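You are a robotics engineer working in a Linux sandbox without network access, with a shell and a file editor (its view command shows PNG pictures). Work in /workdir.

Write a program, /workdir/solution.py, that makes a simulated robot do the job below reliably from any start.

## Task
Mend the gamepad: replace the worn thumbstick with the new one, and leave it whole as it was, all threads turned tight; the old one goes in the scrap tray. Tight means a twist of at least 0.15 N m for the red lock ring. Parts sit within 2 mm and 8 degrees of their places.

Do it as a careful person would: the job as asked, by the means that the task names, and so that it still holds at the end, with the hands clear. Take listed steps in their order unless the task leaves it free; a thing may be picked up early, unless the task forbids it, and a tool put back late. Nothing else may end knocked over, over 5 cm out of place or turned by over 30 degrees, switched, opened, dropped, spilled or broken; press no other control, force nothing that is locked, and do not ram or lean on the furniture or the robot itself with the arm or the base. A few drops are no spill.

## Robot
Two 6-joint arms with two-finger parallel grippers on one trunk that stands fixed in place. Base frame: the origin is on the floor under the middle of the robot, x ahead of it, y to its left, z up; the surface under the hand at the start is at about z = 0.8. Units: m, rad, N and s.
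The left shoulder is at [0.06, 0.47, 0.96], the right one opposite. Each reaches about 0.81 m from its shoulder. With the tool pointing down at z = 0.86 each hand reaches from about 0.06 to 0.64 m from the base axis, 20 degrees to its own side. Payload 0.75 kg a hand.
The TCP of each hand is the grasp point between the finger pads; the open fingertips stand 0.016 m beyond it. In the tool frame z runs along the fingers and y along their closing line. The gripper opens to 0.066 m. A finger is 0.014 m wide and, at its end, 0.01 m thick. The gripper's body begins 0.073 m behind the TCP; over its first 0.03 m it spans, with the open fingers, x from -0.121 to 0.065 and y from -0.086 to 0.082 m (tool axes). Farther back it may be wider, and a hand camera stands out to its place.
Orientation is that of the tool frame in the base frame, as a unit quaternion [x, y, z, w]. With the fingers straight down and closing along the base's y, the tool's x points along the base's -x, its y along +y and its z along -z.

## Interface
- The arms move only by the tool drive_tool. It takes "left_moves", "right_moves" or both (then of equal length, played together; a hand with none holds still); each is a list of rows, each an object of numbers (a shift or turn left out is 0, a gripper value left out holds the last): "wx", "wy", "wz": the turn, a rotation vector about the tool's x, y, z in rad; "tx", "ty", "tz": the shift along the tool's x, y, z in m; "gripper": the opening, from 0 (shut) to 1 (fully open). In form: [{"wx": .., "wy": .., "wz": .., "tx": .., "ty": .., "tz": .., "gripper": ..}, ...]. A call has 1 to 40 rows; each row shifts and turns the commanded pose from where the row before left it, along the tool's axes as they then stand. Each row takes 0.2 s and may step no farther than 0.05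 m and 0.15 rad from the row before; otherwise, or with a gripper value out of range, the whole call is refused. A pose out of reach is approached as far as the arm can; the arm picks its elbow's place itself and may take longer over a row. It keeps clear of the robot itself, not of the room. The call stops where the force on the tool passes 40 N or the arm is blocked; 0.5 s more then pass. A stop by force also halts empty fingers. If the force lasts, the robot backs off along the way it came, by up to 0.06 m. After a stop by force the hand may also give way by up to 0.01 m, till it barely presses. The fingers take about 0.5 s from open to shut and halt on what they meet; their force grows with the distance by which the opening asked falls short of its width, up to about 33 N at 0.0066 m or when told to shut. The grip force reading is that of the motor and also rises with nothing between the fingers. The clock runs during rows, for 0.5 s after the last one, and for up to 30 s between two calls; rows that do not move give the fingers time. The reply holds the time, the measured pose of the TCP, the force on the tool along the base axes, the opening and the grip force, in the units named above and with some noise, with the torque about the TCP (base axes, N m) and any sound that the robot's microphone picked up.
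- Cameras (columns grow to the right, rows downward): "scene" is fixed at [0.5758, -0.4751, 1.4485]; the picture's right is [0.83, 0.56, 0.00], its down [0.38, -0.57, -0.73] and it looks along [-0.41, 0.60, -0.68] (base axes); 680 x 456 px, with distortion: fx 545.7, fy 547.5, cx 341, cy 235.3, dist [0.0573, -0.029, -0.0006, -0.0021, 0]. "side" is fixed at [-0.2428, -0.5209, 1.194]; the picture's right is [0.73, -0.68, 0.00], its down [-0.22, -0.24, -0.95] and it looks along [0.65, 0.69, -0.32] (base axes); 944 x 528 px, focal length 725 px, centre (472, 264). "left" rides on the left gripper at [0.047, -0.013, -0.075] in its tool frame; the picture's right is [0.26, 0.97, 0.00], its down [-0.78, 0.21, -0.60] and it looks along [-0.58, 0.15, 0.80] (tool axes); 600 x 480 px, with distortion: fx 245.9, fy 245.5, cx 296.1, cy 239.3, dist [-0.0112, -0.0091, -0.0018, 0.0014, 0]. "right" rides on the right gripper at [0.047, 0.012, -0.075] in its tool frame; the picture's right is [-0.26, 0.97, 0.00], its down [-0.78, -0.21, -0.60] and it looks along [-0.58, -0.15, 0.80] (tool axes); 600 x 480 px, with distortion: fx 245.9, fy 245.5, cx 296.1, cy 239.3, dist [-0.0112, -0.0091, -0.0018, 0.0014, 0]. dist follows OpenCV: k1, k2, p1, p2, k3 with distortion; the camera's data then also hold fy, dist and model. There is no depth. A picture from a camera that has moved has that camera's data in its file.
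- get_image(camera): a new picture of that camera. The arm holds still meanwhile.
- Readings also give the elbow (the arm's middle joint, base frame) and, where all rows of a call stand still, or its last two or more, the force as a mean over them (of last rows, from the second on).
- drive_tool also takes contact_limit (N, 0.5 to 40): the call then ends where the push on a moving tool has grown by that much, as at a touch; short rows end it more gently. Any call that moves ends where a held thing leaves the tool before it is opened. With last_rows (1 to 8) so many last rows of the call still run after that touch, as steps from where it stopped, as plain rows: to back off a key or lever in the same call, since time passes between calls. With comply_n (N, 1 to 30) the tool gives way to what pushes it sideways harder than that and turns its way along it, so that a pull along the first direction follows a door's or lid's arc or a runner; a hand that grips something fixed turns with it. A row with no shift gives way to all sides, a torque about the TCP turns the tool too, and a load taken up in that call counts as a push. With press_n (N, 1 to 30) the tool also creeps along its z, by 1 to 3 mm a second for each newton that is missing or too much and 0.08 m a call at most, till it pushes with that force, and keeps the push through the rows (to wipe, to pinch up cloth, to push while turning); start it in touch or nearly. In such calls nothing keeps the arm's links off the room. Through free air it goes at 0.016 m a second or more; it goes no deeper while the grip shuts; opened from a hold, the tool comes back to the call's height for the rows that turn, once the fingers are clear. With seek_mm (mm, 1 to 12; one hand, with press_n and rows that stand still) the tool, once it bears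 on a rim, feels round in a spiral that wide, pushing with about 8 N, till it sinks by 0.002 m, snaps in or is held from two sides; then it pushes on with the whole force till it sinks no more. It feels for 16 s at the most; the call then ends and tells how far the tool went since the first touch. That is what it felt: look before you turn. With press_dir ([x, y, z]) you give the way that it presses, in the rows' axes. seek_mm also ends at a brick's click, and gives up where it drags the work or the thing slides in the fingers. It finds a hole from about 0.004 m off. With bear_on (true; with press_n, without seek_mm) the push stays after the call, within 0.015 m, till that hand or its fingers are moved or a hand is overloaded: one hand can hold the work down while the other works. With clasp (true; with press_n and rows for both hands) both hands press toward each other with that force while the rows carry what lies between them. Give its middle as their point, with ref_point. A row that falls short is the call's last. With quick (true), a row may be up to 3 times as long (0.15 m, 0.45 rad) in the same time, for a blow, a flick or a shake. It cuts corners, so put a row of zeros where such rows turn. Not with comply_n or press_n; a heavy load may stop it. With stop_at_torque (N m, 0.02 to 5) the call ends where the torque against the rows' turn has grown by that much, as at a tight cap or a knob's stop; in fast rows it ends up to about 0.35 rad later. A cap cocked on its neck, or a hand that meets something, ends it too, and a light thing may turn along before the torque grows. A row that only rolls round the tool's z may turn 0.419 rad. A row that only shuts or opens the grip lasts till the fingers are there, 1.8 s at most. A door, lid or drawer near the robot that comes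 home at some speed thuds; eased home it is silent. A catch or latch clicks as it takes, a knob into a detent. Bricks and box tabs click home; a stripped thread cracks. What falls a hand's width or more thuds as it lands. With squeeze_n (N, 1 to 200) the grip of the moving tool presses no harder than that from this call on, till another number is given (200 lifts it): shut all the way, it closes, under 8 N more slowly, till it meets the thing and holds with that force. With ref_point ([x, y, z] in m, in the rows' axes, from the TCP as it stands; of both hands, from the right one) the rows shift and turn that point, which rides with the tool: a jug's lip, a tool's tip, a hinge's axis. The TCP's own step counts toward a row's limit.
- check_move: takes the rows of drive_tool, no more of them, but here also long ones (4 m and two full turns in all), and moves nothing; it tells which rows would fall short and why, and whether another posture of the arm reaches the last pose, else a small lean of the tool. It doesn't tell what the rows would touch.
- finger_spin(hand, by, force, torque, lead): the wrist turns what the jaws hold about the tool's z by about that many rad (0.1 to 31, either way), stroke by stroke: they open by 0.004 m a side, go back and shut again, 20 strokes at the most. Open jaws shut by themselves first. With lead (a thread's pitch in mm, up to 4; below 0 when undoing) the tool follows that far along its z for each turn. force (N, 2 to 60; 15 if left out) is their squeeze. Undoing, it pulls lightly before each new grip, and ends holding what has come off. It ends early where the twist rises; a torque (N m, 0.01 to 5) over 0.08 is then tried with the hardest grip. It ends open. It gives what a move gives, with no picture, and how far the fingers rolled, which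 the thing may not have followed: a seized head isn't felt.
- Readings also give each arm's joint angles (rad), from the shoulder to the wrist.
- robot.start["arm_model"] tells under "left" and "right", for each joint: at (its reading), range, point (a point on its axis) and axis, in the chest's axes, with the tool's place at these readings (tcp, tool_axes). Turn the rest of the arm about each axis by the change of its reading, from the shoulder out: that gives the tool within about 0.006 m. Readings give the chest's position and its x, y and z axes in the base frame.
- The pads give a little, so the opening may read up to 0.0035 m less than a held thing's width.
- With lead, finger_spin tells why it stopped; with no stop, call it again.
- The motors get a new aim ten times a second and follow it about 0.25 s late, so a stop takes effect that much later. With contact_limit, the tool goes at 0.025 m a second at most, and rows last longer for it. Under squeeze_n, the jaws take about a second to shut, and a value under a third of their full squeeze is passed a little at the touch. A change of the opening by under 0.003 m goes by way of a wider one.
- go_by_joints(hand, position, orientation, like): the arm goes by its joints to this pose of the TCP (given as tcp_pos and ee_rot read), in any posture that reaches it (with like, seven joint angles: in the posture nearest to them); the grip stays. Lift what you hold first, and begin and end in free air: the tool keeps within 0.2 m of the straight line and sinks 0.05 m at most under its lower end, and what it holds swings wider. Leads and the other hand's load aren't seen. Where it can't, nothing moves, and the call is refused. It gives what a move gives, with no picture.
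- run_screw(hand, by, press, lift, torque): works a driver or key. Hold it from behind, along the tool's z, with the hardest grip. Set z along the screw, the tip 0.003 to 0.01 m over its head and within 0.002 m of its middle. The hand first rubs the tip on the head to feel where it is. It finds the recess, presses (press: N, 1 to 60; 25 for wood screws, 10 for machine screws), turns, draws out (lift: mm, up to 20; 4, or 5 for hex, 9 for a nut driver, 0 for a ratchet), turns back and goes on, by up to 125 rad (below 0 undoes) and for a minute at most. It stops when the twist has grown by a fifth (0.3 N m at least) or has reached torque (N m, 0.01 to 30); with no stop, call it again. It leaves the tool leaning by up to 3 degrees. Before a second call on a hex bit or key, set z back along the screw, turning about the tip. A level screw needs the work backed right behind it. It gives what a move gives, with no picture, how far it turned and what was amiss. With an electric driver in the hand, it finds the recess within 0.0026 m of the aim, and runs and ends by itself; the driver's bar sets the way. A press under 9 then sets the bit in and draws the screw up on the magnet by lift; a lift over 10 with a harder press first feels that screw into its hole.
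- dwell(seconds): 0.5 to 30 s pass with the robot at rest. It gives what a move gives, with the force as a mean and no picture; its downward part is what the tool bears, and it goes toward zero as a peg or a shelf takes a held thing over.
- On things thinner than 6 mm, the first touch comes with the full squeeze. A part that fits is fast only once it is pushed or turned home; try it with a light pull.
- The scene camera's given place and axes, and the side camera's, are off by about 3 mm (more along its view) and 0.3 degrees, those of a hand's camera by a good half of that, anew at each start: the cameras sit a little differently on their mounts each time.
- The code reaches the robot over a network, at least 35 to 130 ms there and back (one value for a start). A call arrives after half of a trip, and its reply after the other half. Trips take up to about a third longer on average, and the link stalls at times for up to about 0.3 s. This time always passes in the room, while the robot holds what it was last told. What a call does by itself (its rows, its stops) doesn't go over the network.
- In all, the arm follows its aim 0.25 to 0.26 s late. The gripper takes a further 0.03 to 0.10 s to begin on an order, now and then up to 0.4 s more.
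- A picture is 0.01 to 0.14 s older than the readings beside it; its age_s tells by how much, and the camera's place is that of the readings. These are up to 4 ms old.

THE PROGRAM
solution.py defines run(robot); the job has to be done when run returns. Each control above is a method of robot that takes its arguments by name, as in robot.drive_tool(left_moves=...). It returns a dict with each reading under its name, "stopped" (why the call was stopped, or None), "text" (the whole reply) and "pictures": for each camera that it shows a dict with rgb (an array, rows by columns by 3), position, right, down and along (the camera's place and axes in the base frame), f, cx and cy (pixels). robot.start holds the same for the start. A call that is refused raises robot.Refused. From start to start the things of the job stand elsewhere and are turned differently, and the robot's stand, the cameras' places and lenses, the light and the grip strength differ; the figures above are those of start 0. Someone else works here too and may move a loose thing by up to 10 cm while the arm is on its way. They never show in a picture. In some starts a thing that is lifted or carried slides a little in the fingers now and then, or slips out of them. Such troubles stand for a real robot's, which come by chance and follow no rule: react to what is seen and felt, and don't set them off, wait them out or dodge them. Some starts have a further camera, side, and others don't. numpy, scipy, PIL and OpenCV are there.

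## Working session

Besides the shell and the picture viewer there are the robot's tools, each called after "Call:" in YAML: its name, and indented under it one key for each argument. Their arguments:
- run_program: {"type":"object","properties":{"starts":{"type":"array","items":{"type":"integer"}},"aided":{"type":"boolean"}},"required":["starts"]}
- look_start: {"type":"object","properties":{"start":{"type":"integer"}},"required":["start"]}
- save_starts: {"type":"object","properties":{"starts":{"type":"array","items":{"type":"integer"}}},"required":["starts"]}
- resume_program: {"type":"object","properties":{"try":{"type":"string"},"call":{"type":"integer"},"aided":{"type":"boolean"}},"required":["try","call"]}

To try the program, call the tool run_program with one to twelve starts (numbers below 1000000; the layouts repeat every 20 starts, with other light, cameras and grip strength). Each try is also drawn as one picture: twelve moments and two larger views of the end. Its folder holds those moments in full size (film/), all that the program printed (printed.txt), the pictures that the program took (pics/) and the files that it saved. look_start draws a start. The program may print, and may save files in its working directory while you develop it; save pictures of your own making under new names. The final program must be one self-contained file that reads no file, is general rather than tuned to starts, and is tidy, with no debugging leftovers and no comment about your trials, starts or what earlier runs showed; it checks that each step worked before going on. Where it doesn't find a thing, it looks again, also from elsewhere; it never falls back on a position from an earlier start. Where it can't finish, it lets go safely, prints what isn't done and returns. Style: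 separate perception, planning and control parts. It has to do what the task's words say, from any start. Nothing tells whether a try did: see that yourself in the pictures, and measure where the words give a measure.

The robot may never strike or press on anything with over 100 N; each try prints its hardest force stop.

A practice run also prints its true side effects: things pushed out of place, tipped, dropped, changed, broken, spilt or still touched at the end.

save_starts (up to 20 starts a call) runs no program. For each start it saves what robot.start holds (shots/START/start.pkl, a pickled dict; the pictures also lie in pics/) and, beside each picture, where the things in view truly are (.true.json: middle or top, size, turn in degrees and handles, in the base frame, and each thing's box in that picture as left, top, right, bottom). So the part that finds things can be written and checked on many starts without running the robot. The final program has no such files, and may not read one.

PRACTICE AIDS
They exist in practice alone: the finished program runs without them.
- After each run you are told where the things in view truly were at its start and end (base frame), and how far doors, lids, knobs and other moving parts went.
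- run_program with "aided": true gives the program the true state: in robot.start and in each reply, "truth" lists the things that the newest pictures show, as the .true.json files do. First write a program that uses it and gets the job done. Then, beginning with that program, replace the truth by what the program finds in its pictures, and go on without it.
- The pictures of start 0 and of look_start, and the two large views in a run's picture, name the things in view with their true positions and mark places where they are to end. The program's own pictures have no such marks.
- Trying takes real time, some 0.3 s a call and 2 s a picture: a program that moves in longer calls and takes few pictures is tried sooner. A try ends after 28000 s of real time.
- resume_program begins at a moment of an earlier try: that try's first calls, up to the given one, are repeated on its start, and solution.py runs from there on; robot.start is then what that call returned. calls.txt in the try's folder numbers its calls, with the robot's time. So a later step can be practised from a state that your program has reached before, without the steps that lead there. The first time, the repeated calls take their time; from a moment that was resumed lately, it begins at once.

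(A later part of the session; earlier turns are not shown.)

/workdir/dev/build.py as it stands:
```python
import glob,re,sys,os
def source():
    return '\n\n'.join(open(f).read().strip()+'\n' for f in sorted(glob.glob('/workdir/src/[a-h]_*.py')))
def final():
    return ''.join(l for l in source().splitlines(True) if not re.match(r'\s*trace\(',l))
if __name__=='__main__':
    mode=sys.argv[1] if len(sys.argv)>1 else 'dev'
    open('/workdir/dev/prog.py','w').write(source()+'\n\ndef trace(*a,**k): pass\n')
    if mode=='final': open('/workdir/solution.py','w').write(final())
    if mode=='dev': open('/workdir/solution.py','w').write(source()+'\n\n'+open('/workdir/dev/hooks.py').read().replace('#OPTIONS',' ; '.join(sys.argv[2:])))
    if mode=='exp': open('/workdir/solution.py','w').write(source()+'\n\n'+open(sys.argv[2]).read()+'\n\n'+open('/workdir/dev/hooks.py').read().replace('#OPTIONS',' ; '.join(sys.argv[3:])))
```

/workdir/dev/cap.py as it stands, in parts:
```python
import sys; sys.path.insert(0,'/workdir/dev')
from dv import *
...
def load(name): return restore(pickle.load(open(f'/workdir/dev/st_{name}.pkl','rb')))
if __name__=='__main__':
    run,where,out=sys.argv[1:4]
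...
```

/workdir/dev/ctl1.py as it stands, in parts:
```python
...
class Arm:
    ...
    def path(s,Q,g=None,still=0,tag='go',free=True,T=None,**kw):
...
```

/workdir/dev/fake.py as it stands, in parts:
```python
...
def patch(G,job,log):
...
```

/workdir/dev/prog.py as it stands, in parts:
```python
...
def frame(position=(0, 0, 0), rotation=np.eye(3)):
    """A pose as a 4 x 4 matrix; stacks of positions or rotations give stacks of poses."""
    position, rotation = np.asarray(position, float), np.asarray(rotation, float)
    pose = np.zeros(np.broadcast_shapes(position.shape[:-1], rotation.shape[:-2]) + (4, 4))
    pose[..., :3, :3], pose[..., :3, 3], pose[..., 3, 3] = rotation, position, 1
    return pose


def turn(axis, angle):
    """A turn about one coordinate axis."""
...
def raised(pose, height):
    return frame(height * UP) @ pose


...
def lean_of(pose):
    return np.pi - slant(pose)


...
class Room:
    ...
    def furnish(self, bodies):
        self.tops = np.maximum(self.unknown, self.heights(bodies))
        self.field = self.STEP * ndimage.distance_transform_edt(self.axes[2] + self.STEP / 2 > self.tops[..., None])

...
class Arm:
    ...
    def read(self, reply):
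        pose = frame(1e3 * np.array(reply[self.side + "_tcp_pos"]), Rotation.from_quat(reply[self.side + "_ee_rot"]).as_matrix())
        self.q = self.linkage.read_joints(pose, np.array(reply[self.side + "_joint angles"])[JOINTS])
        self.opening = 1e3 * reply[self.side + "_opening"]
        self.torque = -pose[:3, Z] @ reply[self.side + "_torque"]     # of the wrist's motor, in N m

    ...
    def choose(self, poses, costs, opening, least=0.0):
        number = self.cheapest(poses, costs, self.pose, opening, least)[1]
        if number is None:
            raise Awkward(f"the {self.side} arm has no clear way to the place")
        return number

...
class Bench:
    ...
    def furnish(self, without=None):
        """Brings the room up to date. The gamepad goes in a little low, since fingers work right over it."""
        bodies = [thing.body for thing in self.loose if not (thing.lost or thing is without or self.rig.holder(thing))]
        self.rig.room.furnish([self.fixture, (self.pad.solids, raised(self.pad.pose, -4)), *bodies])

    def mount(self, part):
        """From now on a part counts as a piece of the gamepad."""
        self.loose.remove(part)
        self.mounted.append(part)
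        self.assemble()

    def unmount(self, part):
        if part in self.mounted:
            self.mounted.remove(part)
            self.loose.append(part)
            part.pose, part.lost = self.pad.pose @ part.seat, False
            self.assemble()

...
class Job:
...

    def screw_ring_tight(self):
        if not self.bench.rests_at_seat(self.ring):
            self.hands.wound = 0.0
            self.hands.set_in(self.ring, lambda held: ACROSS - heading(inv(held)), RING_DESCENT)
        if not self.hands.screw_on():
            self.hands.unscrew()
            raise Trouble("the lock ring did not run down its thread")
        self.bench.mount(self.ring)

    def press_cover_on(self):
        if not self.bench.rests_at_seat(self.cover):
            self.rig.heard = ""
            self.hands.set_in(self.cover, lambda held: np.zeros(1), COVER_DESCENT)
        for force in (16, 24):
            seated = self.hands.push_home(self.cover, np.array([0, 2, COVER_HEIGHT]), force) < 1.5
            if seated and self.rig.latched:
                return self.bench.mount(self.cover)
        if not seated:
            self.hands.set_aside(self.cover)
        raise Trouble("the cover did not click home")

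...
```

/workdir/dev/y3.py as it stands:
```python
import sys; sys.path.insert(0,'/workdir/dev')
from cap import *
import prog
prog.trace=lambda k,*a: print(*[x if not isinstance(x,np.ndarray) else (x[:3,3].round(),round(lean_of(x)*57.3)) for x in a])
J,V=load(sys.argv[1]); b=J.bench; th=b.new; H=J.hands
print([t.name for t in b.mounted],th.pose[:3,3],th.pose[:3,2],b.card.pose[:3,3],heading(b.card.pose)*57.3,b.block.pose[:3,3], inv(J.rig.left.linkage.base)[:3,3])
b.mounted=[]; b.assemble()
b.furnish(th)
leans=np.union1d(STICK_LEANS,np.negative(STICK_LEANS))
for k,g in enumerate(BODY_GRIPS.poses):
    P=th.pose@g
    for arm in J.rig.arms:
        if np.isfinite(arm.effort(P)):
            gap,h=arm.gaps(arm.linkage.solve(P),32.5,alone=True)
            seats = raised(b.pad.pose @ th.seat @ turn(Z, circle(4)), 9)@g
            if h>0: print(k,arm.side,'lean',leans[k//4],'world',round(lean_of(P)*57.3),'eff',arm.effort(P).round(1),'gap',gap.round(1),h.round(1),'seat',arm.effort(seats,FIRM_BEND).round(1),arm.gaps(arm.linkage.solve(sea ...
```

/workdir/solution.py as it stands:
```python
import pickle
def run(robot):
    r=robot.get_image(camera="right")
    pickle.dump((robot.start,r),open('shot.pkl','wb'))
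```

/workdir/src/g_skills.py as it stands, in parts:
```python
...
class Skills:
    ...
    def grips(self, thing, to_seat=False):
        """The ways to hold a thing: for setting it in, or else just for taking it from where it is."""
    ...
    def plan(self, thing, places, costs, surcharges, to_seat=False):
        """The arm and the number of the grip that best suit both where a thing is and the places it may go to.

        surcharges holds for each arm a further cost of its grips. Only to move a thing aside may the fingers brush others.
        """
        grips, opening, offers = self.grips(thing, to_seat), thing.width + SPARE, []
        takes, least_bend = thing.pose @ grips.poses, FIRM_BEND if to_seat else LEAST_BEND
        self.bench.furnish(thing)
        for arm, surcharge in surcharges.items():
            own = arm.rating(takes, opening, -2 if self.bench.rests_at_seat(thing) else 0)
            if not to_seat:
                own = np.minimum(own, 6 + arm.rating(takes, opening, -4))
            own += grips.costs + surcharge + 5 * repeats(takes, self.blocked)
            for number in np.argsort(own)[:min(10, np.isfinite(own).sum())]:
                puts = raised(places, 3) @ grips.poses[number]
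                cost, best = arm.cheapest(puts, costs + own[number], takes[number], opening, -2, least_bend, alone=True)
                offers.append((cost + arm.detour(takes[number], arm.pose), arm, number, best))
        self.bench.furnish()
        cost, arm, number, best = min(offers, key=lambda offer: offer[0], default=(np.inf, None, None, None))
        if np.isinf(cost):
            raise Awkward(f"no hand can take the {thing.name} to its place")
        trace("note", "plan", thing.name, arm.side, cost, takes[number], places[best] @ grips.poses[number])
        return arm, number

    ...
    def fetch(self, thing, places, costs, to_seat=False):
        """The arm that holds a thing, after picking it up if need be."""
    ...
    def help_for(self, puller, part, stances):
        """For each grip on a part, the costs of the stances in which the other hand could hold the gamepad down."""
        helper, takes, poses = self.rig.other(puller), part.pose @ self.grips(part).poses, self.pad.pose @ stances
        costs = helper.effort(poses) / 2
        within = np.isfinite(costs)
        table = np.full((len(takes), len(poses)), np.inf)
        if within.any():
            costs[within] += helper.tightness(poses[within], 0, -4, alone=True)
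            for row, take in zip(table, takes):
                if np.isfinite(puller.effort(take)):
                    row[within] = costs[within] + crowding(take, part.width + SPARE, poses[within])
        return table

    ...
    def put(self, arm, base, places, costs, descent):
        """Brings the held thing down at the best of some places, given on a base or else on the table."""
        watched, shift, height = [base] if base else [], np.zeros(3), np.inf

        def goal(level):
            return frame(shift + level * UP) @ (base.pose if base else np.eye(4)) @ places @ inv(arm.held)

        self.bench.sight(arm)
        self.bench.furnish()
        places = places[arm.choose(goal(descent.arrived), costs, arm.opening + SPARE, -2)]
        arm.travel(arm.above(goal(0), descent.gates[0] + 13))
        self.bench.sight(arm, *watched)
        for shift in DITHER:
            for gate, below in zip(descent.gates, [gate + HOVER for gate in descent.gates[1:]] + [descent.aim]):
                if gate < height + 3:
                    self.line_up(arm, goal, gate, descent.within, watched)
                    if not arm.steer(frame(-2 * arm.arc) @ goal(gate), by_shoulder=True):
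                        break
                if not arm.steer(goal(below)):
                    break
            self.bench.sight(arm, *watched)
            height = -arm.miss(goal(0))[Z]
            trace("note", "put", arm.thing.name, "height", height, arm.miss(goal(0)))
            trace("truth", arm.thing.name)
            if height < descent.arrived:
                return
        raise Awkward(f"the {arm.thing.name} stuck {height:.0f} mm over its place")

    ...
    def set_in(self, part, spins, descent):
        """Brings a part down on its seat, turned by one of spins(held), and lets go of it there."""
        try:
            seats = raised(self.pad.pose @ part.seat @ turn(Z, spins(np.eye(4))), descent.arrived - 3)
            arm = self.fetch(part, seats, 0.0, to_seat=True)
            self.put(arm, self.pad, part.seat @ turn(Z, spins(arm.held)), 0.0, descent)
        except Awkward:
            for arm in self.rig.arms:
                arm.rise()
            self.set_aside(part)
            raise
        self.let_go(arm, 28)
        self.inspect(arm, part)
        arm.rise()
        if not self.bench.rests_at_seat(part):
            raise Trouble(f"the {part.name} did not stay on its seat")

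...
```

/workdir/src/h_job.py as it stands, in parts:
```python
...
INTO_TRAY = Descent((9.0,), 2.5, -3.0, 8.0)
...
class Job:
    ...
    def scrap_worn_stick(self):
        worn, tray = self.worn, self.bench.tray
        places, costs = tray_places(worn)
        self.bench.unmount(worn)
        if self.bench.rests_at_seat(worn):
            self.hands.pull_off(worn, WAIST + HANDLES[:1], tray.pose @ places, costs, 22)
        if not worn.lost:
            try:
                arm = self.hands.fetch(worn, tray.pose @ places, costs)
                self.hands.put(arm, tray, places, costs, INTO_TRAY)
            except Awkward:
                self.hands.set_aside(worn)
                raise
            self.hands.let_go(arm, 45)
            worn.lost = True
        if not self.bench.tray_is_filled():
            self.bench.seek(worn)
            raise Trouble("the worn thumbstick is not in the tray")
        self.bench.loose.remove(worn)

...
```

View /workdir/shots/2/pics/000_scene.png

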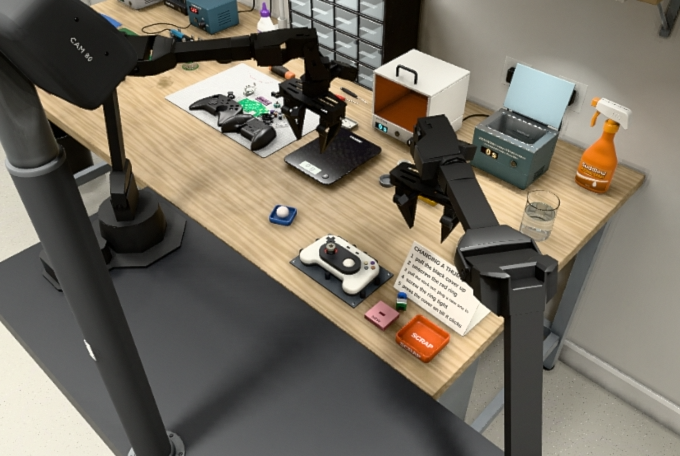

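```bash
cd /workdir; ls -la runs/036_start102/ runs/024_start2 | grep pkl; timeout 500 python dev/cap.py 036_start102 plug_in_new_stick s102 dev/src036.py; python dev/y3.py s102
```

```text
-rw-r--r--  1 agent agent 5236724 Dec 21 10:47 log.pkl
-rw-r--r--  1 agent agent 21374847 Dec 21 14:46 log.pkl
[] [  -2.68 -171.66   10.12] [0.82 0.58 0.01] [  80.95 -209.92   -0.42] -2.0982816517866842 [ -38.14 -152.     -0.15] [316.72  98.34 801.13]
0 right lean -120 world 31 eff 0.3 gap 2.3 7.1 seat [inf inf inf inf] [-11.5 -11.5 -11.5 -11.5]
4 right lean -105 world 16 eff 0.0 gap 4.4 8.4 seat [inf inf inf inf] [-11.5 -11.5 -11.5 -11.5]
8 right lean -90 world 1 eff 0.0 gap -8.5 9.8 seat [inf inf inf inf] [ -8.8 -11.5 -11.5  -5.5]
12 left lean -75 world 15 eff 4.5 gap -11.5 8.5 seat [inf inf inf 1.4] [ -4.6 -11.5 -11.5 -11.5]
12 right lean -75 world 15 eff 0.0 gap -11.5 8.5 seat [inf 1.2 inf inf] [ -4.6 -11.5 -11.5  -5.5]
16 left lean -55 world 35 eff 3.5 gap -11.5 6.8 seat [0.6 inf 0.7 0.7] [ 9.7  2.   9.7 10. ]
50 left lean 55 world 35 eff 3.3 gap -11.5 6.8 seat [inf inf 0.7 0.7] [ 10.   -5.5 -11.5 -11.5]
54 left lean 75 world 15 eff 4.4 gap -11.5 8.5 seat [inf inf inf 1.2] [ -4.6 -11.5 -11.5 -11.5]
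54 right lean 75 world 15 eff 0.2 gap -11.5 8.5 seat [inf 1.2 inf inf] [ -4.6 -11.5 -11.5 -11.5]
58 right lean 90 world 1 eff 0.1 gap -3.0 9.8 seat [inf inf inf inf] [ -8.8 -11.5 -11.5 -11.5]
62 right lean 105 world 16 eff 0.0 gap 4.4 8.4 seat [inf inf inf inf] [-11.5 -11.5 -11.5 -11.5]
66 right lean 120 world 31 eff 0.3 gap 2.3 7.1 seat [inf inf inf inf] [-11.5 -11.5 -11.5 -11.5]
```

```bash
cd /workdir; cat > dev/fake2.py <<'E'
import sys; sys.path.insert(0,'/workdir/dev')
from cap import *
import prog,fake
np.set_printoptions(precision=0,suppress=True)
def go(name,edit=None,stages=('plug_in_new_stick','screw_ring_tight','press_cover_on')):
    J,V=load(name); log=[]
    def tr(kind,*a):
        if kind=='note' and a[0]=='plan': log.append(f'  plan {a[1]} {a[2]} {a[3]:.1f} lean {lean_of(a[4])*57.3:.0f}/{lean_of(a[5])*57.3:.0f} {a[4][:3,3]} to {a[5][:3,3]} z {a[5][:3,2]*100}')
    prog.trace=tr
    if edit: edit(J)
    if not hasattr(prog,'patched'): prog.patched=[]; fake.patch(prog,J,prog.patched)
    for s in stages:
        for k in range(4):
            try: getattr(J,s)(); break
            except Awkward as e: log.append(f'  AWK {e}')
            finally: log+=list({l.split(" in ")[-1]:l for l in prog.patched}.values()); prog.patched.clear()
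        else: log.append('FAIL'); break
    return log
if __name__=='__main__':
    for n in sys.argv[1:]: print(n); print('\n'.join(go(n)))
E
python dev/fake2.py s102 s139
```

```text
s102
  plan new thumbstick right 5.5 lean 31/30 [  10. -163.   26.] to [180. -95.  26.] z [  0.  50. -87.]
  AWK no hand can take the new thumbstick to its place
   r gap -6 h 8 bad False in steer/line
   r gap -6 h 8 bad False in release/relax
  plan new thumbstick left 1.5 lean 45/45 [180. -95.  24.] to [12. 26. 44.] z [-70.  -2. -71.]
  plan lock ring left 0.1 lean 2/1 [-28. 149.  18.] to [-2. 26. 44.] z [   0.   -1. -100.]
  plan cover left 0.1 lean 1/1 [128.  29.  20.] to [-1.  0. 46.] z [   0.   -1. -100.]
s139
  plan new thumbstick left 3.4 lean 3/35 [ -40. -109.   28.] to [ 90. 196.  25.] z [  0. -57. -82.]
  AWK no hand can take the new thumbstick to its place
  plan new thumbstick left 1.3 lean 45/44 [ 90. 205.  24.] to [14. 29. 57.] z [-70.   1. -72.]
  plan lock ring left 0.2 lean 1/1 [120.  14.  18.] to [-0. 29. 57.] z [   1.    1. -100.]
  plan cover left 0.3 lean 0/1 [  0. 149.  21.] to [-0.  3. 59.] z [   1.    1. -100.]
```

```bash
cd /workdir; python - <<'E'
def sub(f,a,b,n=1):
    s=open('/workdir/src/'+f).read()
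    assert s.count(a)==n,(f,a,s.count(a))
    open('/workdir/src/'+f,'w').write(s.replace(a,b))
sub('g_skills.py','''puts = raised(places, 3) @ grips.poses[number]''','''puts = places @ grips.poses[number]''')
sub('g_skills.py','''descent.arrived - 3)''','''descent.arrived)''')
sub('g_skills.py','''arm.choose(goal(descent.arrived), costs''','''arm.choose(goal(descent.arrived if base else 1.0), costs''')
sub('h_job.py','''        self.bench.unmount(worn)
''','''        in_tray = raised(tray.pose @ places, INTO_TRAY.arrived)
        self.bench.unmount(worn)
''')
sub('h_job.py','''HANDLES[:1], tray.pose @ places, costs''','''HANDLES[:1], in_tray, costs''')
sub('h_job.py','''fetch(worn, tray.pose @ places, costs)''','''fetch(worn, in_tray, costs)''')
E
python dev/build.py lib; cat > dev/y4.py <<'E'
import sys; sys.path.insert(0,'/workdir/dev')
from fake2 import *
print('\n'.join(go('s102',stages=['plug_in_new_stick'])))
for part,xy in (('ring',(215,-41)),('ring',(240,30)),('ring',(-100,120)),('cover',(215,20)),('cover',(-90,140)),('ring',(95,0))):
    def edit(J):
        b=J.bench; b.mount(b.new); t=getattr(b,part); t.pose=frame((*xy,0))@turn(Z,.4)
        if part=='cover': b.mount(b.ring)
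        J.rig.room.unknown*=0; b.furnish()
    print(part,xy); print('\n'.join(go('s139',edit,['screw_ring_tight' if part=='ring' else 'press_cover_on'])))
E
python dev/y4.py
```

```text
  plan new thumbstick right 5.4 lean 31/30 [  10. -163.   26.] to [180. -95.  26.] z [  0.  50. -87.]
  AWK no hand can take the new thumbstick to its place
  plan new thumbstick left 1.5 lean 45/45 [180. -80.  24.] to [12. 26. 47.] z [-70.  -2. -71.]
ring (215, -41)
  plan lock ring left 2.6 lean 20/21 [214. -40.  20.] to [-1. 28. 61.] z [ 31.  18. -94.]
ring (240, 30)
  plan lock ring left 2.5 lean 20/19 [239.  31.  20.] to [ 1. 29. 61.] z [-29. -16. -94.]
ring (-100, 120)
  plan lock ring left 2.7 lean 20/19 [-92. 119.  17.] to [ 4. 36. 58.] z [-16. -29. -94.]
cover (215, 20)
  plan cover left 2.4 lean 20/20 [215.  21.  21.] to [-0.  4. 62.] z [  1. -34. -94.]
cover (-90, 140)
  plan cover left 9.7 lean 20/20 [-87. 133.  19.] to [  8. 165.  19.] z [-34.  -0. -94.]
  AWK no hand can take the cover to its place
  plan cover left 0.1 lean 0/1 [  0. 165.  20.] to [-0.  3. 62.] z [   1.    1. -100.]
ring (95, 0)
  plan lock ring left 0.1 lean 0/1 [95.  0. 19.] to [-0. 29. 60.] z [   1.    1. -100.]
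```

```bash
cd /workdir; sed -i 's|costs = helper.effort(poses) / 2|costs = helper.effort(raised(poses, -15)) / 2|' src/g_skills.py; python dev/build.py dev; cp -r src src_040; python -c "import ast;ast.parse(open('/workdir/solution.py').read())"; python dev/fake.py 5 12 | grep -E "hold|gap|FAIL|AWK" | cut -c1-110
```

```text
  hold right lean 55 z [  0.  82. -57.] x [  0. -57. -82.] at [-27. -72.  45.]
  hold left lean 48 z [  0. -74. -67.] x [-100.   -0.   -0.] at [-24.  73.  43.]
   r gap -3 h 44 bad False in draw_out/line
  hold right lean 55 z [  0.  82. -57.] x [-50. -50. -71.] at [-25. -72.  46.]
  hold left lean 48 z [  0. -74. -67.] x [-100.   -0.   -0.] at [-24.  73.  43.]
   r gap -3 h 44 bad False in draw_out/line
```

Call:
run_program:
  starts: [162,169,170,159,155,156,143,144,145,147,151,154]
  aided: true

```text
start 162: the program ran to its end; ended at 821 s after 582 calls; force stops 0; side effects: none; picture: runs/040_start162/film.png
truly, at the start (base frame, m): new thumbstick middle [0.326, -0.065, 0.81], turned 124.0 degrees; red lock ring middle [0.313, 0.121, 0.835], turned -90.0 degrees; black oval cover middle [0.313, 0.095, 0.837], turned -90.0 degrees; worn thumbstick middle [0.313, 0.121, 0.836], turned -90.0 degrees; pad scrap top [0.282, -0.153, 0.804], turned -90.0 degrees; repair card middle [0.396, -0.115, 0.85], turned -92.0 degrees; spare part block middle [0.275, -0.057, 0.806], turned -90.0 degrees; scrap tray middle [0.282, -0.153, 0.811], turned -90.0 degrees; white gamepad middle [0.317, 0.095, 0.826], turned -90.0 degrees; white trackball middle [0.346, 0.311, 0.818], turned -64.0 degrees; blue parts tray middle [0.346, 0.311, 0.808], turned -64.0 degrees; steel parts dish middle [0.55, -0.13, 0.821], turned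 -90.0 degrees; kitchen scale tare button middle [0.514, 0.335, 0.819], slid to -0.0 (shut 0.0, open 0.002); white battery cell middle [0.629, 0.0, 0.807], turned -90.0 degrees
truly, at the end (base frame, m): new thumbstick middle [0.313, 0.121, 0.836], turned -94.0 degrees; red lock ring middle [0.313, 0.121, 0.835], turned -74.0 degrees; black oval cover middle [0.312, 0.095, 0.837], turned -92.0 degrees; worn thumbstick middle [0.272, -0.14, 0.814], turned 135.0 degrees; pad scrap top [0.282, -0.152, 0.804], turned -90.0 degrees; white trackball middle [0.346, 0.311, 0.818], turned -64.0 degrees; blue parts tray middle [0.346, 0.311, 0.808], turned -64.0 degrees; scrap tray middle [0.282, -0.152, 0.811], turned -90.0 degrees; kitchen scale tare button middle [0.514, 0.335, 0.819], slid to -0.0 (shut 0.0, open 0.002); white gamepad middle [0.316, 0.095, 0.826], turned -92.0 degrees; repair card middle [0.396, -0.115, 0.85], turned -92.0 degrees; kitchen scale middle [0.6, 0.39, 0.809], turned -90.0 degrees; spare part block middle [0.275, -0.057, 0.806], turned -90.0 degrees; gamepad back shell middle [0.525, 0.637, 0.821], turned -90.0 degrees
truly, parts that move: kitchen scale tare button slides from 0 (shut) to 2 (open) mm: -0 at the start, -0 to -0 on the way, -0 at the end; cell tester key slides from 0 (shut) to 2 (open) mm: -0 at the start, -0 to -0 on the way, -0 at the end; sprung contact slides from 0 (shut) to 5 (open) mm: -0 at the start, -0 to -0 on the way, -0 at the end
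remove ring: the left arm has no clear way to the place
plug in new stick: no hand can take the new thumbstick to its place
The gamepad is mended.
calls 582 pics 94 real 1234 cpu 57 sim 821.2

start 169: the program ran to its end; ended at 869 s after 630 calls; force stops 0; side effects: none; picture: runs/040_start169/film.png
truly, at the start (base frame, m): new thumbstick middle [0.384, 0.223, 0.82], turned 54.0 degrees; red lock ring middle [0.363, 0.121, 0.835], turned -90.0 degrees; black oval cover middle [0.363, 0.095, 0.837], turned -90.0 degrees; worn thumbstick middle [0.363, 0.121, 0.836], turned -90.0 degrees; pad scrap top [0.332, -0.153, 0.804], turned -90.0 degrees; repair card middle [0.445, -0.109, 0.85], turned -86.0 degrees; spare part block middle [0.325, -0.057, 0.806], turned -90.0 degrees; scrap tray middle [0.332, -0.153, 0.811], turned -90.0 degrees; white gamepad middle [0.367, 0.095, 0.826], turned -90.0 degrees; white trackball middle [0.362, 0.292, 0.818], turned -102.0 degrees; steel parts dish middle [0.6, -0.13, 0.821], turned -90.0 degrees; blue parts tray middle [0.362, 0.292, 0.808], turned -102.0 degrees; white battery cell middle [0.679, 0.0, 0.807], turned -90.0 degrees; kitchen scale tare button middle [0.564, 0.335, 0.819], slid to -0.0 (shut 0.0, open 0.002); purple battery cell middle [0.709, 0.0, 0.807], turned -90.0 degrees; cell tester key middle [0.688, 0.092, 0.818], slid to -0.0 (shut 0.0, open 0.002)
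truly, at the end (base frame, m): new thumbstick middle [0.363, 0.122, 0.836], turned 90.0 degrees; red lock ring middle [0.363, 0.122, 0.835], turned 72.0 degrees; black oval cover middle [0.362, 0.096, 0.837], turned -91.0 degrees; worn thumbstick middle [0.327, -0.142, 0.814], turned 118.0 degrees; pad scrap top [0.332, -0.153, 0.804], turned -90.0 degrees; white trackball middle [0.362, 0.292, 0.818], turned -102.0 degrees; blue parts tray middle [0.362, 0.292, 0.808], turned -102.0 degrees; scrap tray middle [0.332, -0.153, 0.811], turned -90.0 degrees; white gamepad middle [0.366, 0.096, 0.826], turned -91.0 degrees; repair card middle [0.445, -0.109, 0.85], turned -86.0 degrees; spare part block middle [0.325, -0.057, 0.806], turned -90.0 degrees
truly, parts that move: kitchen scale tare button slides from 0 (shut) to 2 (open) mm: -0 at the start, -0 to -0 on the way, -0 at the end; cell tester key slides from 0 (shut) to 2 (open) mm: -0 at the start, -0 to -0 on the way, -0 at the end; right rear paddle slides from 0 (shut) to 1 (open) mm: -0 at the start, -0 to -0 on the way, -0 at the end; sprung contact slides from 0 (shut) to 5 (open) mm: -0 at the start, -0 to -0 on the way, -0 at the end; top drawer slides from 0 (shut) to 315 (open) mm: 0 at the start, 0 to 0 on the way, 0 at the end
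scrap worn stick: the worn thumbstick did not come free
screw ring tight: the fingers shut to 18 mm on the lock ring, not to 45
The gamepad is mended.
calls 630 pics 92 real 1275 cpu 60 sim 869.2

start 170: the program ran to its end; ended at 775 s after 606 calls; force stops 0; side effects: none; picture: runs/040_start170/film.png
truly, at the start (base frame, m): new thumbstick middle [0.247, -0.018, 0.82], turned 125.0 degrees; red lock ring middle [0.313, 0.121, 0.835], turned -90.0 degrees; black oval cover middle [0.313, 0.095, 0.837], turned -90.0 degrees; worn thumbstick middle [0.313, 0.121, 0.836], turned -90.0 degrees; pad scrap top [0.282, -0.153, 0.804], turned -90.0 degrees; repair card middle [0.407, -0.112, 0.85], turned -92.0 degrees; scrap tray middle [0.282, -0.153, 0.811], turned -90.0 degrees; spare part block middle [0.275, -0.057, 0.806], turned -90.0 degrees; white gamepad middle [0.317, 0.095, 0.826], turned -90.0 degrees; steel parts dish middle [0.55, -0.13, 0.821], turned -90.0 degrees; white trackball middle [0.44, 0.185, 0.818], turned -114.0 degrees; blue parts tray middle [0.44, 0.185, 0.808], turned -114.0 degrees; white battery cell middle [0.629, 0.0, 0.807], turned -90.0 degrees; kitchen scale tare button middle [0.514, 0.335, 0.819], slid to -0.0 (shut 0.0, open 0.002); purple battery cell middle [0.659, 0.0, 0.807], turned -90.0 degrees; cell tester key middle [0.638, 0.092, 0.818], slid to -0.0 (shut 0.0, open 0.002)
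truly, at the end (base frame, m): new thumbstick middle [0.314, 0.121, 0.836], turned 89.0 degrees; red lock ring middle [0.314, 0.121, 0.835], turned 153.0 degrees; black oval cover middle [0.313, 0.095, 0.837], turned -93.0 degrees; worn thumbstick middle [0.272, -0.145, 0.814], turned 142.0 degrees; pad scrap top [0.282, -0.151, 0.804], turned -90.0 degrees; scrap tray middle [0.282, -0.151, 0.811], turned -90.0 degrees; kitchen scale tare button middle [0.514, 0.335, 0.819], slid to -0.0 (shut 0.0, open 0.002); white trackball middle [0.44, 0.185, 0.818], turned -114.0 degrees; blue parts tray middle [0.44, 0.185, 0.808], turned -114.0 degrees; white gamepad middle [0.317, 0.094, 0.826], turned -93.0 degrees; repair card middle [0.407, -0.112, 0.85], turned -92.0 degrees; spare part block middle [0.275, -0.057, 0.806], turned -90.0 degrees; kitchen scale middle [0.6, 0.39, 0.809], turned -90.0 degrees; gamepad back shell middle [0.525, 0.637, 0.821], turned -90.0 degrees
truly, parts that move: kitchen scale tare button slides from 0 (shut) to 2 (open) mm: -0 at the start, -0 to -0 on the way, -0 at the end; cell tester key slides from 0 (shut) to 2 (open) mm: -0 at the start, -0 to -0 on the way, -0 at the end; sprung contact slides from 0 (shut) to 5 (open) mm: -0 at the start, -0 to -0 on the way, -0 at the end
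remove ring: the left arm has no clear way to the place
The gamepad is mended.
calls 606 pics 92 real 1166 cpu 51 sim 775.4

start 159: the program ran to its end; ended at 856 s after 673 calls; force stops 0; side effects: none; picture: runs/040_start159/film.png
truly, at the start (base frame, m): new thumbstick middle [0.271, -0.006, 0.816], turned -167.0 degrees; red lock ring middle [0.313, 0.121, 0.835], turned -90.0 degrees; black oval cover middle [0.313, 0.095, 0.837], turned -90.0 degrees; worn thumbstick middle [0.313, 0.121, 0.836], turned -90.0 degrees; pad scrap top [0.282, -0.153, 0.804], turned -90.0 degrees; spare part block middle [0.261, -0.048, 0.806], turned -95.0 degrees; white gamepad middle [0.317, 0.095, 0.826], turned -90.0 degrees; repair card middle [0.404, -0.127, 0.85], turned -93.0 degrees; scrap tray middle [0.282, -0.153, 0.811], turned -90.0 degrees; white trackball middle [0.444, 0.209, 0.818], turned -96.0 degrees; blue parts tray middle [0.444, 0.209, 0.808], turned -96.0 degrees; kitchen scale tare button middle [0.514, 0.335, 0.819], slid to -0.0 (shut 0.0, open 0.002); steel parts dish middle [0.55, -0.13, 0.821], turned -90.0 degrees; grey resin ball cup middle [0.62, 0.22, 0.806], turned -90.0 degrees; cell tester key middle [0.638, 0.092, 0.818], slid to -0.0 (shut 0.0, open 0.002); white battery cell middle [0.629, 0.0, 0.807], turned -90.0 degrees
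truly, at the end (base frame, m): new thumbstick middle [0.312, 0.122, 0.836], turned -91.0 degrees; red lock ring middle [0.312, 0.122, 0.835], turned -166.0 degrees; black oval cover middle [0.312, 0.096, 0.837], turned -89.0 degrees; worn thumbstick middle [0.269, -0.149, 0.814], turned 117.0 degrees; pad scrap top [0.282, -0.151, 0.804], turned -90.0 degrees; scrap tray middle [0.282, -0.151, 0.811], turned -90.0 degrees; white trackball middle [0.444, 0.209, 0.818], turned -96.0 degrees; kitchen scale tare button middle [0.514, 0.335, 0.819], slid to -0.0 (shut 0.0, open 0.002); blue parts tray middle [0.444, 0.209, 0.808], turned -96.0 degrees; repair card middle [0.404, -0.127, 0.85], turned -93.0 degrees; white gamepad middle [0.316, 0.096, 0.826], turned -89.0 degrees; spare part block middle [0.261, -0.049, 0.806], turned -95.0 degrees; kitchen scale middle [0.6, 0.39, 0.809], turned -90.0 degrees; gamepad back shell middle [0.525, 0.637, 0.821], turned -90.0 degrees
truly, parts that move: kitchen scale tare button slides from 0 (shut) to 2 (open) mm: -0 at the start, -0 to -0 on the way, -0 at the end; cell tester key slides from 0 (shut) to 2 (open) mm: -0 at the start, -0 to -0 on the way, -0 at the end; sprung contact slides from 0 (shut) to 5 (open) mm: -0 at the start, -0 to -0 on the way, -0 at the end
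plug in new stick: something is in the way of the fingers at the new thumbstick
screw ring tight: the fingers shut to 18 mm on the lock ring, not to 45
The gamepad is mended.
calls 673 pics 101 real 1359 cpu 61 sim 855.9

start 155: the program ran to its end; ended at 763 s after 578 calls; force stops 0; side effects: none; picture: runs/040_start155/film.png
truly, at the start (base frame, m): new thumbstick middle [0.424, 0.042, 0.82], turned 56.0 degrees; red lock ring middle [0.313, 0.121, 0.835], turned -90.0 degrees; black oval cover middle [0.313, 0.095, 0.837], turned -90.0 degrees; worn thumbstick middle [0.313, 0.121, 0.836], turned -90.0 degrees; pad scrap top [0.282, -0.153, 0.804], turned -90.0 degrees; repair card middle [0.402, -0.125, 0.85], turned -91.0 degrees; spare part block middle [0.275, -0.057, 0.806], turned -90.0 degrees; scrap tray middle [0.282, -0.153, 0.811], turned -90.0 degrees; white gamepad middle [0.317, 0.095, 0.826], turned -90.0 degrees; white trackball middle [0.39, 0.24, 0.818], turned -108.0 degrees; steel parts dish middle [0.55, -0.13, 0.821], turned -90.0 degrees; blue parts tray middle [0.39, 0.24, 0.808], turned -108.0 degrees; white battery cell middle [0.629, 0.0, 0.807], turned -90.0 degrees; kitchen scale tare button middle [0.514, 0.335, 0.819], slid to -0.0 (shut 0.0, open 0.002); purple battery cell middle [0.659, 0.0, 0.807], turned -90.0 degrees; cell tester key middle [0.638, 0.092, 0.818], slid to -0.0 (shut 0.0, open 0.002)
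truly, at the end (base frame, m): new thumbstick middle [0.312, 0.121, 0.836], turned 91.0 degrees; red lock ring middle [0.312, 0.122, 0.835], turned 177.0 degrees; black oval cover middle [0.312, 0.096, 0.837], turned -90.0 degrees; worn thumbstick middle [0.274, -0.141, 0.814], turned 129.0 degrees; pad scrap top [0.282, -0.152, 0.804], turned -90.0 degrees; white trackball middle [0.39, 0.24, 0.818], turned -108.0 degrees; blue parts tray middle [0.39, 0.24, 0.808], turned -108.0 degrees; scrap tray middle [0.282, -0.152, 0.811], turned -90.0 degrees; repair card middle [0.402, -0.125, 0.85], turned -91.0 degrees; white gamepad middle [0.316, 0.095, 0.826], turned -90.0 degrees; spare part block middle [0.275, -0.057, 0.806], turned -90.0 degrees
truly, parts that move: kitchen scale tare button slides from 0 (shut) to 2 (open) mm: -0 at the start, -0 to -0 on the way, -0 at the end; cell tester key slides from 0 (shut) to 2 (open) mm: -0 at the start, -0 to -0 on the way, -0 at the end; sprung contact slides from 0 (shut) to 5 (open) mm: -0 at the start, -0 to -0 on the way, -0 at the end
The gamepad is mended.
calls 578 pics 86 real 1131 cpu 53 sim 763.1

start 156: the program ran to its end; ended at 848 s after 653 calls; force stops 0; side effects: none; picture: runs/040_start156/film.png
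truly, at the start (base frame, m): new thumbstick middle [0.361, -0.042, 0.81], turned -23.0 degrees; red lock ring middle [0.413, 0.171, 0.835], turned -90.0 degrees; black oval cover middle [0.413, 0.145, 0.837], turned -90.0 degrees; worn thumbstick middle [0.413, 0.171, 0.836], turned -90.0 degrees; pad scrap top [0.382, -0.105, 0.804], turned -89.0 degrees; scrap tray middle [0.382, -0.105, 0.811], turned -89.0 degrees; spare part block middle [0.391, -0.003, 0.806], turned -111.0 degrees; repair card middle [0.499, -0.065, 0.85], turned -89.0 degrees; white gamepad middle [0.417, 0.145, 0.826], turned -90.0 degrees; white trackball middle [0.541, 0.245, 0.818], turned -119.0 degrees; blue parts tray middle [0.541, 0.245, 0.808], turned -119.0 degrees; steel parts dish middle [0.65, -0.08, 0.821], turned -90.0 degrees; kitchen scale tare button middle [0.614, 0.385, 0.819], slid to -0.0 (shut 0.0, open 0.002)
truly, at the end (base frame, m): new thumbstick middle [0.414, 0.171, 0.836], turned 85.0 degrees; red lock ring middle [0.414, 0.171, 0.835], turned 152.0 degrees; black oval cover middle [0.413, 0.145, 0.837], turned -93.0 degrees; worn thumbstick middle [0.382, -0.103, 0.824], turned -89.0 degrees; pad scrap top [0.382, -0.106, 0.804], turned -89.0 degrees; white gamepad middle [0.417, 0.144, 0.826], turned -93.0 degrees; scrap tray middle [0.382, -0.106, 0.811], turned -89.0 degrees; white trackball middle [0.541, 0.245, 0.818], turned -119.0 degrees; blue parts tray middle [0.541, 0.245, 0.808], turned -119.0 degrees; kitchen scale tare button middle [0.614, 0.385, 0.819], slid to -0.0 (shut 0.0, open 0.002)
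truly, parts that move: kitchen scale tare button slides from 0 (shut) to 2 (open) mm: -0 at the start, -0 to -0 on the way, -0 at the end; cell tester key slides from 0 (shut) to 2 (open) mm: -0 at the start, -0 to -0 on the way, -0 at the end; sprung contact slides from 0 (shut) to 5 (open) mm: -0 at the start, -0 to -0 on the way, -0 at the end; top drawer slides from 0 (shut) to 315 (open) mm: 0 at the start, 0 to 0 on the way, 0 at the end
remove ring: the left arm has no clear way to the place
remove ring: the left arm has no clear way to the place
remove ring: the left arm has no clear way to the place
remove ring: the left arm has no clear way to the place
remove ring: the left arm has no clear way to the place
plug in new stick: no hand can take the new thumbstick to its place
press cover on: the cover is not seen where it was
The gamepad is mended.
calls 653 pics 101 real 1278 cpu 70 sim 847.7

start 143: the program ran to its end; ended at 770 s after 615 calls; force stops 0; side effects: none; picture: runs/040_start143/film.png
truly, at the start (base frame, m): new thumbstick middle [0.387, 0.081, 0.82], turned 93.0 degrees; red lock ring middle [0.413, 0.221, 0.835], turned -90.0 degrees; black oval cover middle [0.413, 0.195, 0.837], turned -90.0 degrees; worn thumbstick middle [0.413, 0.221, 0.836], turned -90.0 degrees; pad scrap top [0.382, -0.053, 0.804], turned -90.0 degrees; scrap tray middle [0.382, -0.053, 0.811], turned -90.0 degrees; spare part block middle [0.375, 0.043, 0.806], turned -90.0 degrees; repair card middle [0.499, -0.013, 0.85], turned -92.0 degrees; white gamepad middle [0.417, 0.195, 0.826], turned -90.0 degrees; white trackball middle [0.52, 0.374, 0.818], turned -118.0 degrees; blue parts tray middle [0.52, 0.374, 0.808],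 turned -118.0 degrees; steel parts dish middle [0.65, -0.03, 0.821], turned -90.0 degrees; kitchen scale tare button middle [0.614, 0.435, 0.819], slid to -0.0 (shut 0.0, open 0.002); white battery cell middle [0.729, 0.1, 0.807], turned -90.0 degrees
truly, at the end (base frame, m): new thumbstick middle [0.412, 0.222, 0.836], turned 91.0 degrees; red lock ring middle [0.412, 0.222, 0.835], turned 175.0 degrees; black oval cover middle [0.412, 0.196, 0.837], turned -90.0 degrees; worn thumbstick middle [0.381, -0.064, 0.814], turned 77.0 degrees; pad scrap top [0.384, -0.056, 0.804], turned -90.0 degrees; white gamepad middle [0.416, 0.196, 0.826], turned -90.0 degrees; white trackball middle [0.52, 0.374, 0.818], turned -118.0 degrees; blue parts tray middle [0.52, 0.374, 0.808], turned -118.0 degrees; kitchen scale tare button middle [0.614, 0.435, 0.819], slid to -0.0 (shut 0.0, open 0.002); spare part block middle [0.375, 0.043, 0.806], turned -90.0 degrees
truly, parts that move: kitchen scale tare button slides from 0 (shut) to 2 (open) mm: -0 at the start, -0 to -0 on the way, -0 at the end; cell tester key slides from 0 (shut) to 2 (open) mm: -0 at the start, -0 to -0 on the way, -0 at the end; sprung contact slides from 0 (shut) to 5 (open) mm: -0 at the start, -0 to -0 on the way, -0 at the end; top drawer slides from 0 (shut) to 315 (open) mm: 0 at the start, 0 to 0 on the way, 0 at the end
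screw ring tight: the fingers shut to 18 mm on the lock ring, not to 45
The gamepad is mended.
calls 615 pics 94 real 1165 cpu 44 sim 769.8

start 144: the program ran to its end; ended at 133 s after 56 calls; force stops 0; side effects: none; picture: runs/040_start144/film.png
truly, at the start (base frame, m): new thumbstick middle [0.342, -0.071, 0.82], turned -45.0 degrees; red lock ring middle [0.413, 0.071, 0.835], turned -90.0 degrees; black oval cover middle [0.413, 0.045, 0.837], turned -90.0 degrees; worn thumbstick middle [0.413, 0.071, 0.836], turned -90.0 degrees; pad scrap top [0.382, -0.203, 0.804], turned -90.0 degrees; scrap tray middle [0.382, -0.203, 0.811], turned -90.0 degrees; spare part block middle [0.375, -0.107, 0.806], turned -90.0 degrees; repair card middle [0.504, -0.16, 0.85], turned -90.0 degrees; white gamepad middle [0.417, 0.045, 0.826], turned -90.0 degrees; white trackball middle [0.497, 0.199, 0.818], turned -89.0 degrees; blue parts tray middle [0.497, 0.199, 0.808], turned -89.0 degrees; steel parts dish middle [0.65, -0.18, 0.821], turned -90.0 degrees
truly, at the end (base frame, m): new thumbstick middle [0.342, -0.071, 0.82], turned -45.0 degrees; red lock ring middle [0.413, 0.071, 0.835], turned -90.0 degrees; black oval cover middle [0.413, 0.045, 0.837], turned -90.0 degrees; worn thumbstick middle [0.413, 0.071, 0.836], turned -90.0 degrees; pad scrap top [0.382, -0.203, 0.804], turned -90.0 degrees; scrap tray middle [0.382, -0.203, 0.811], turned -90.0 degrees; white trackball middle [0.497, 0.199, 0.818], turned -89.0 degrees; spare part block middle [0.375, -0.107, 0.806], turned -90.0 degrees; blue parts tray middle [0.497, 0.199, 0.808], turned -89.0 degrees; repair card middle [0.504, -0.16, 0.85], turned -90.0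 degrees
truly, parts that move: cell tester key slides from 0 (shut) to 2 (open) mm: -0 at the start, -0 to -0 on the way, -0 at the end; kitchen scale tare button slides from 0 (shut) to 2 (open) mm: -0 at the start, -0 to -0 on the way, -0 at the end; sprung contact slides from 0 (shut) to 5 (open) mm: -0 at the start, -0 to -0 on the way, -0 at the end
remove cover: no hand can take the cover to its place
remove cover: no hand can take the cover to its place
remove cover: no hand can take the cover to its place
remove cover: no hand can take the cover to its place
remove cover: no hand can take the cover to its place
remove cover: no hand can take the cover to its place
remove cover: no hand can take the cover to its place
remove cover: no hand can take the cover to its place
remove cover: no hand can take the cover to its place
Not done: remove cover, remove ring, scrap worn stick, plug in new stick, screw ring tight, press cover on.
calls 56 pics 16 real 188 cpu 42 sim 132.9

start 145: the program ran to its end; ended at 762 s after 594 calls; force stops 0; side effects: none; picture: runs/040_start145/film.png
truly, at the start (base frame, m): new thumbstick middle [0.237, 0.001, 0.82], turned -165.0 degrees; red lock ring middle [0.313, 0.071, 0.835], turned -90.0 degrees; black oval cover middle [0.313, 0.045, 0.837], turned -90.0 degrees; worn thumbstick middle [0.313, 0.071, 0.836], turned -90.0 degrees; pad scrap top [0.282, -0.203, 0.804], turned -90.0 degrees; repair card middle [0.402, -0.165, 0.85], turned -83.0 degrees; spare part block middle [0.275, -0.107, 0.806], turned -90.0 degrees; scrap tray middle [0.282, -0.203, 0.811], turned -90.0 degrees; white gamepad middle [0.317, 0.045, 0.826], turned -90.0 degrees; steel parts dish middle [0.55,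 -0.18, 0.821], turned -90.0 degrees; white trackball middle [0.437, 0.144, 0.818], turned -102.0 degrees; blue parts tray middle [0.437, 0.144, 0.808], turned -102.0 degrees; white battery cell middle [0.629, -0.05, 0.807], turned -90.0 degrees; purple battery cell middle [0.659, -0.05, 0.807], turned -90.0 degrees; cell tester key middle [0.638, 0.042, 0.818], slid to -0.0 (shut 0.0, open 0.002); kitchen scale tare button middle [0.514, 0.285, 0.819], slid to -0.0 (shut 0.0, open 0.002)
truly, at the end (base frame, m): new thumbstick middle [0.313, 0.071, 0.836], turned 87.0 degrees; red lock ring middle [0.313, 0.071, 0.835], turned 35.0 degrees; black oval cover middle [0.312, 0.045, 0.837], turned -92.0 degrees; worn thumbstick middle [0.271, -0.192, 0.814], turned 121.0 degrees; pad scrap top [0.283, -0.203, 0.804], turned -90.0 degrees; scrap tray middle [0.283, -0.203, 0.811], turned -90.0 degrees; repair card middle [0.402, -0.165, 0.85], turned -83.0 degrees; spare part block middle [0.275, -0.107, 0.806], turned -90.0 degrees; white trackball middle [0.437, 0.144, 0.818], turned -102.0 degrees; right rear paddle middle [0.525, 0.547, 0.83], slid to -0.0 (shut 0.0, open 0.001); blue parts tray middle [0.437, 0.144, 0.808], turned -102.0 degrees; gamepad back shell middle [0.525, 0.587, 0.821], turned -90.0 degrees; white gamepad middle [0.316, 0.045, 0.826], turned -92.0 degrees; left rear paddle middle [0.525, 0.627, 0.83], slid to -0.0 (shut 0.0, open 0.001); kitchen scale middle [0.6, 0.34, 0.809], turned -90.0 degrees
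truly, parts that move: cell tester key slides from 0 (shut) to 2 (open) mm: -0 at the start, -0 to -0 on the way, -0 at the end; kitchen scale tare button slides from 0 (shut) to 2 (open) mm: -0 at the start, -0 to -0 on the way, -0 at the end; right rear paddle slides from 0 (shut) to 1 (open) mm: -0 at the start, -0 to -0 on the way, -0 at the end; left rear paddle slides from 0 (shut) to 1 (open) mm: -0 at the start, -0 to -0 on the way, -0 at the end; sprung contact slides from 0 (shut) to 5 (open) mm: -0 at the start, -0 to -0 on the way, -0 at the end
screw ring tight: the lock ring is not seen where it was
The gamepad is mended.
calls 594 pics 94 real 1126 cpu 54 sim 762.0

start 147: the program ran to its end; ended at 736 s after 577 calls; force stops 0; side effects: none; picture: runs/040_start147/film.png
truly, at the start (base frame, m): new thumbstick middle [0.233, 0.085, 0.82], turned 49.0 degrees; red lock ring middle [0.313, 0.171, 0.835], turned -90.0 degrees; black oval cover middle [0.313, 0.145, 0.837], turned -90.0 degrees; worn thumbstick middle [0.313, 0.171, 0.836], turned -90.0 degrees; pad scrap top [0.282, -0.103, 0.804], turned -90.0 degrees; repair card middle [0.387, -0.072, 0.85], turned -90.0 degrees; spare part block middle [0.275, -0.007, 0.806], turned -90.0 degrees; scrap tray middle [0.282, -0.103, 0.811], turned -90.0 degrees; white gamepad middle [0.317, 0.145, 0.826], turned -90.0 degrees; steel parts dish middle [0.55, -0.08, 0.821], turned -90.0 degrees; white trackball middle [0.43, 0.261, 0.818], turned -87.0 degrees; white battery cell middle [0.629, 0.05, 0.807], turned -90.0 degrees; blue parts tray middle [0.43, 0.261, 0.808], turned -87.0 degrees; purple battery cell middle [0.659, 0.05, 0.807], turned -90.0 degrees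; cell tester key middle [0.638, 0.142, 0.818], slid to -0.0 (shut 0.0, open 0.002); lab beaker middle [0.71, -0.095, 0.847], turned -90.0 degrees
truly, at the end (base frame, m): new thumbstick middle [0.314, 0.171, 0.836], turned 88.0 degrees; red lock ring middle [0.314, 0.171, 0.835], turned -176.0 degrees; black oval cover middle [0.312, 0.145, 0.837], turned -92.0 degrees; worn thumbstick middle [0.274, -0.091, 0.814], turned 115.0 degrees; pad scrap top [0.282, -0.103, 0.804], turned -90.0 degrees; white trackball middle [0.43, 0.261, 0.818], turned -87.0 degrees; blue parts tray middle [0.43, 0.261, 0.808], turned -87.0 degrees; kitchen scale tare button middle [0.514, 0.385, 0.819], slid to -0.0 (shut 0.0, open 0.002); white gamepad middle [0.316, 0.144, 0.826], turned -92.0 degrees; scrap tray middle [0.282, -0.103, 0.811], turned -90.0 degrees; repair card middle [0.387, -0.072, 0.85], turned -90.0 degrees; kitchen scale middle [0.6, 0.44, 0.809], turned -90.0 degrees
truly, parts that move: cell tester key slides from 0 (shut) to 2 (open) mm: -0 at the start, -0 to -0 on the way, -0 at the end; kitchen scale tare button slides from 0 (shut) to 2 (open) mm: -0 at the start, -0 to -0 on the way, -0 at the end; sprung contact slides from 0 (shut) to 5 (open) mm: -0 at the start, -0 to -0 on the way, -0 at the end
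The gamepad is mended.
calls 577 pics 88 real 1144 cpu 48 sim 735.6

start 151: the program ran to its end; ended at 856 s after 605 calls; force stops 0; side effects: none; picture: runs/040_start151/film.png
truly, at the start (base frame, m): new thumbstick middle [0.549, 0.056, 0.82], turned -82.0 degrees; red lock ring middle [0.413, 0.121, 0.835], turned -90.0 degrees; black oval cover middle [0.413, 0.095, 0.837], turned -90.0 degrees; worn thumbstick middle [0.413, 0.121, 0.836], turned -90.0 degrees; pad scrap top [0.382, -0.153, 0.804], turned -90.0 degrees; spare part block middle [0.375, -0.057, 0.806], turned -90.0 degrees; scrap tray middle [0.382, -0.153, 0.811], turned -90.0 degrees; repair card middle [0.501, -0.117, 0.85], turned -84.0 degrees; white gamepad middle [0.417, 0.095, 0.826], turned -90.0 degrees; white trackball middle [0.517, 0.282, 0.818], turned -56.0 degrees; blue parts tray middle [0.517, 0.282, 0.808], turned -56.0 degrees; steel parts dish middle [0.65, -0.13, 0.821], turned -90.0 degrees
truly, at the end (base frame, m): new thumbstick middle [0.414, 0.121, 0.836], turned -91.0 degrees; red lock ring middle [0.414, 0.121, 0.835], turned -64.0 degrees; black oval cover middle [0.413, 0.095, 0.837], turned -92.0 degrees; worn thumbstick middle [0.38, -0.151, 0.814], turned 97.0 degrees; pad scrap top [0.382, -0.152, 0.804], turned -90.0 degrees; scrap tray middle [0.382, -0.152, 0.811], turned -90.0 degrees; white trackball middle [0.517, 0.282, 0.818], turned -56.0 degrees; blue parts tray middle [0.517, 0.282, 0.808], turned -56.0 degrees; white gamepad middle [0.417, 0.095, 0.826], turned -92.0 degrees; repair card middle [0.501, -0.117, 0.85], turned -84.0 degrees; spare part block middle [0.375, -0.057, 0.806], turned -90.0 degrees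; kitchen scale tare button middle [0.614, 0.335, 0.819], slid to -0.0 (shut 0.0, open 0.002)
truly, parts that move: kitchen scale tare button slides from 0 (shut) to 2 (open) mm: -0 at the start, -0 to -0 on the way, -0 at the end; cell tester key slides from 0 (shut) to 2 (open) mm: -0 at the start, -0 to -0 on the way, -0 at the end; sprung contact slides from 0 (shut) to 5 (open) mm: -0 at the start, -0 to -0 on the way, -0 at the end
screw ring tight: the lock ring is not seen where it was
screw ring tight: stopped in row 1 (left hand): the held thing left the tool; the commanded pose is now the measured one
The gamepad is mended.
calls 605 pics 102 real 1308 cpu 68 sim 855.6

start 154: the program ran to its end; ended at 765 s after 585 calls; force stops 0; side effects: none; picture: runs/040_start154/film.png
truly, at the start (base frame, m): new thumbstick middle [0.267, 0.079, 0.82], turned 32.0 degrees; red lock ring middle [0.363, 0.221, 0.835], turned -90.0 degrees; black oval cover middle [0.363, 0.195, 0.837], turned -90.0 degrees; worn thumbstick middle [0.363, 0.221, 0.836], turned -90.0 degrees; pad scrap top [0.332, -0.053, 0.804], turned -90.0 degrees; spare part block middle [0.325, 0.043, 0.806], turned -90.0 degrees; scrap tray middle [0.332, -0.053, 0.811], turned -90.0 degrees; repair card middle [0.452, -0.012, 0.85], turned -91.0 degrees; white trackball middle [0.383, 0.401, 0.818], turned -115.0 degrees; white gamepad middle [0.367, 0.195, 0.826], turned -90.0 degrees; blue parts tray middle [0.383, 0.401, 0.808], turned -115.0 degrees; kitchen scale tare button middle [0.564, 0.435, 0.819], slid to -0.0 (shut 0.0, open 0.002); steel parts dish middle [0.6, -0.03, 0.821], turned -90.0 degrees
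truly, at the end (base frame, m): new thumbstick middle [0.363, 0.222, 0.836], turned 89.0 degrees; red lock ring middle [0.363, 0.222, 0.835], turned -104.0 degrees; black oval cover middle [0.363, 0.196, 0.837], turned -90.0 degrees; worn thumbstick middle [0.334, -0.052, 0.824], turned -89.0 degrees; pad scrap top [0.333, -0.054, 0.804], turned -90.0 degrees; white trackball middle [0.383, 0.401, 0.818], turned -115.0 degrees; blue parts tray middle [0.383, 0.401, 0.808], turned -115.0 degrees; white gamepad middle [0.367, 0.196, 0.826], turned -90.0 degrees; kitchen scale tare button middle [0.564, 0.435, 0.819], slid to -0.0 (shut 0.0, open 0.002); spare part block middle [0.325, 0.043, 0.806], turned -90.0 degrees; scrap tray middle [0.333, -0.054, 0.811], turned -90.0 degrees
truly, parts that move: kitchen scale tare button slides from 0 (shut) to 2 (open) mm: -0 at the start, -0 to -0 on the way, -0 at the end; cell tester key slides from 0 (shut) to 2 (open) mm: -0 at the start, -0 to -0 on the way, -0 at the end; sprung contact slides from 0 (shut) to 5 (open) mm: -0 at the start, -0 to -0 on the way, -0 at the end
remove ring: the left arm has no clear way to the place
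remove ring: the left arm has no clear way to the place
remove ring: the left arm has no clear way to the place
The gamepad is mended.
calls 585 pics 97 real 1222 cpu 65 sim 765.5
```

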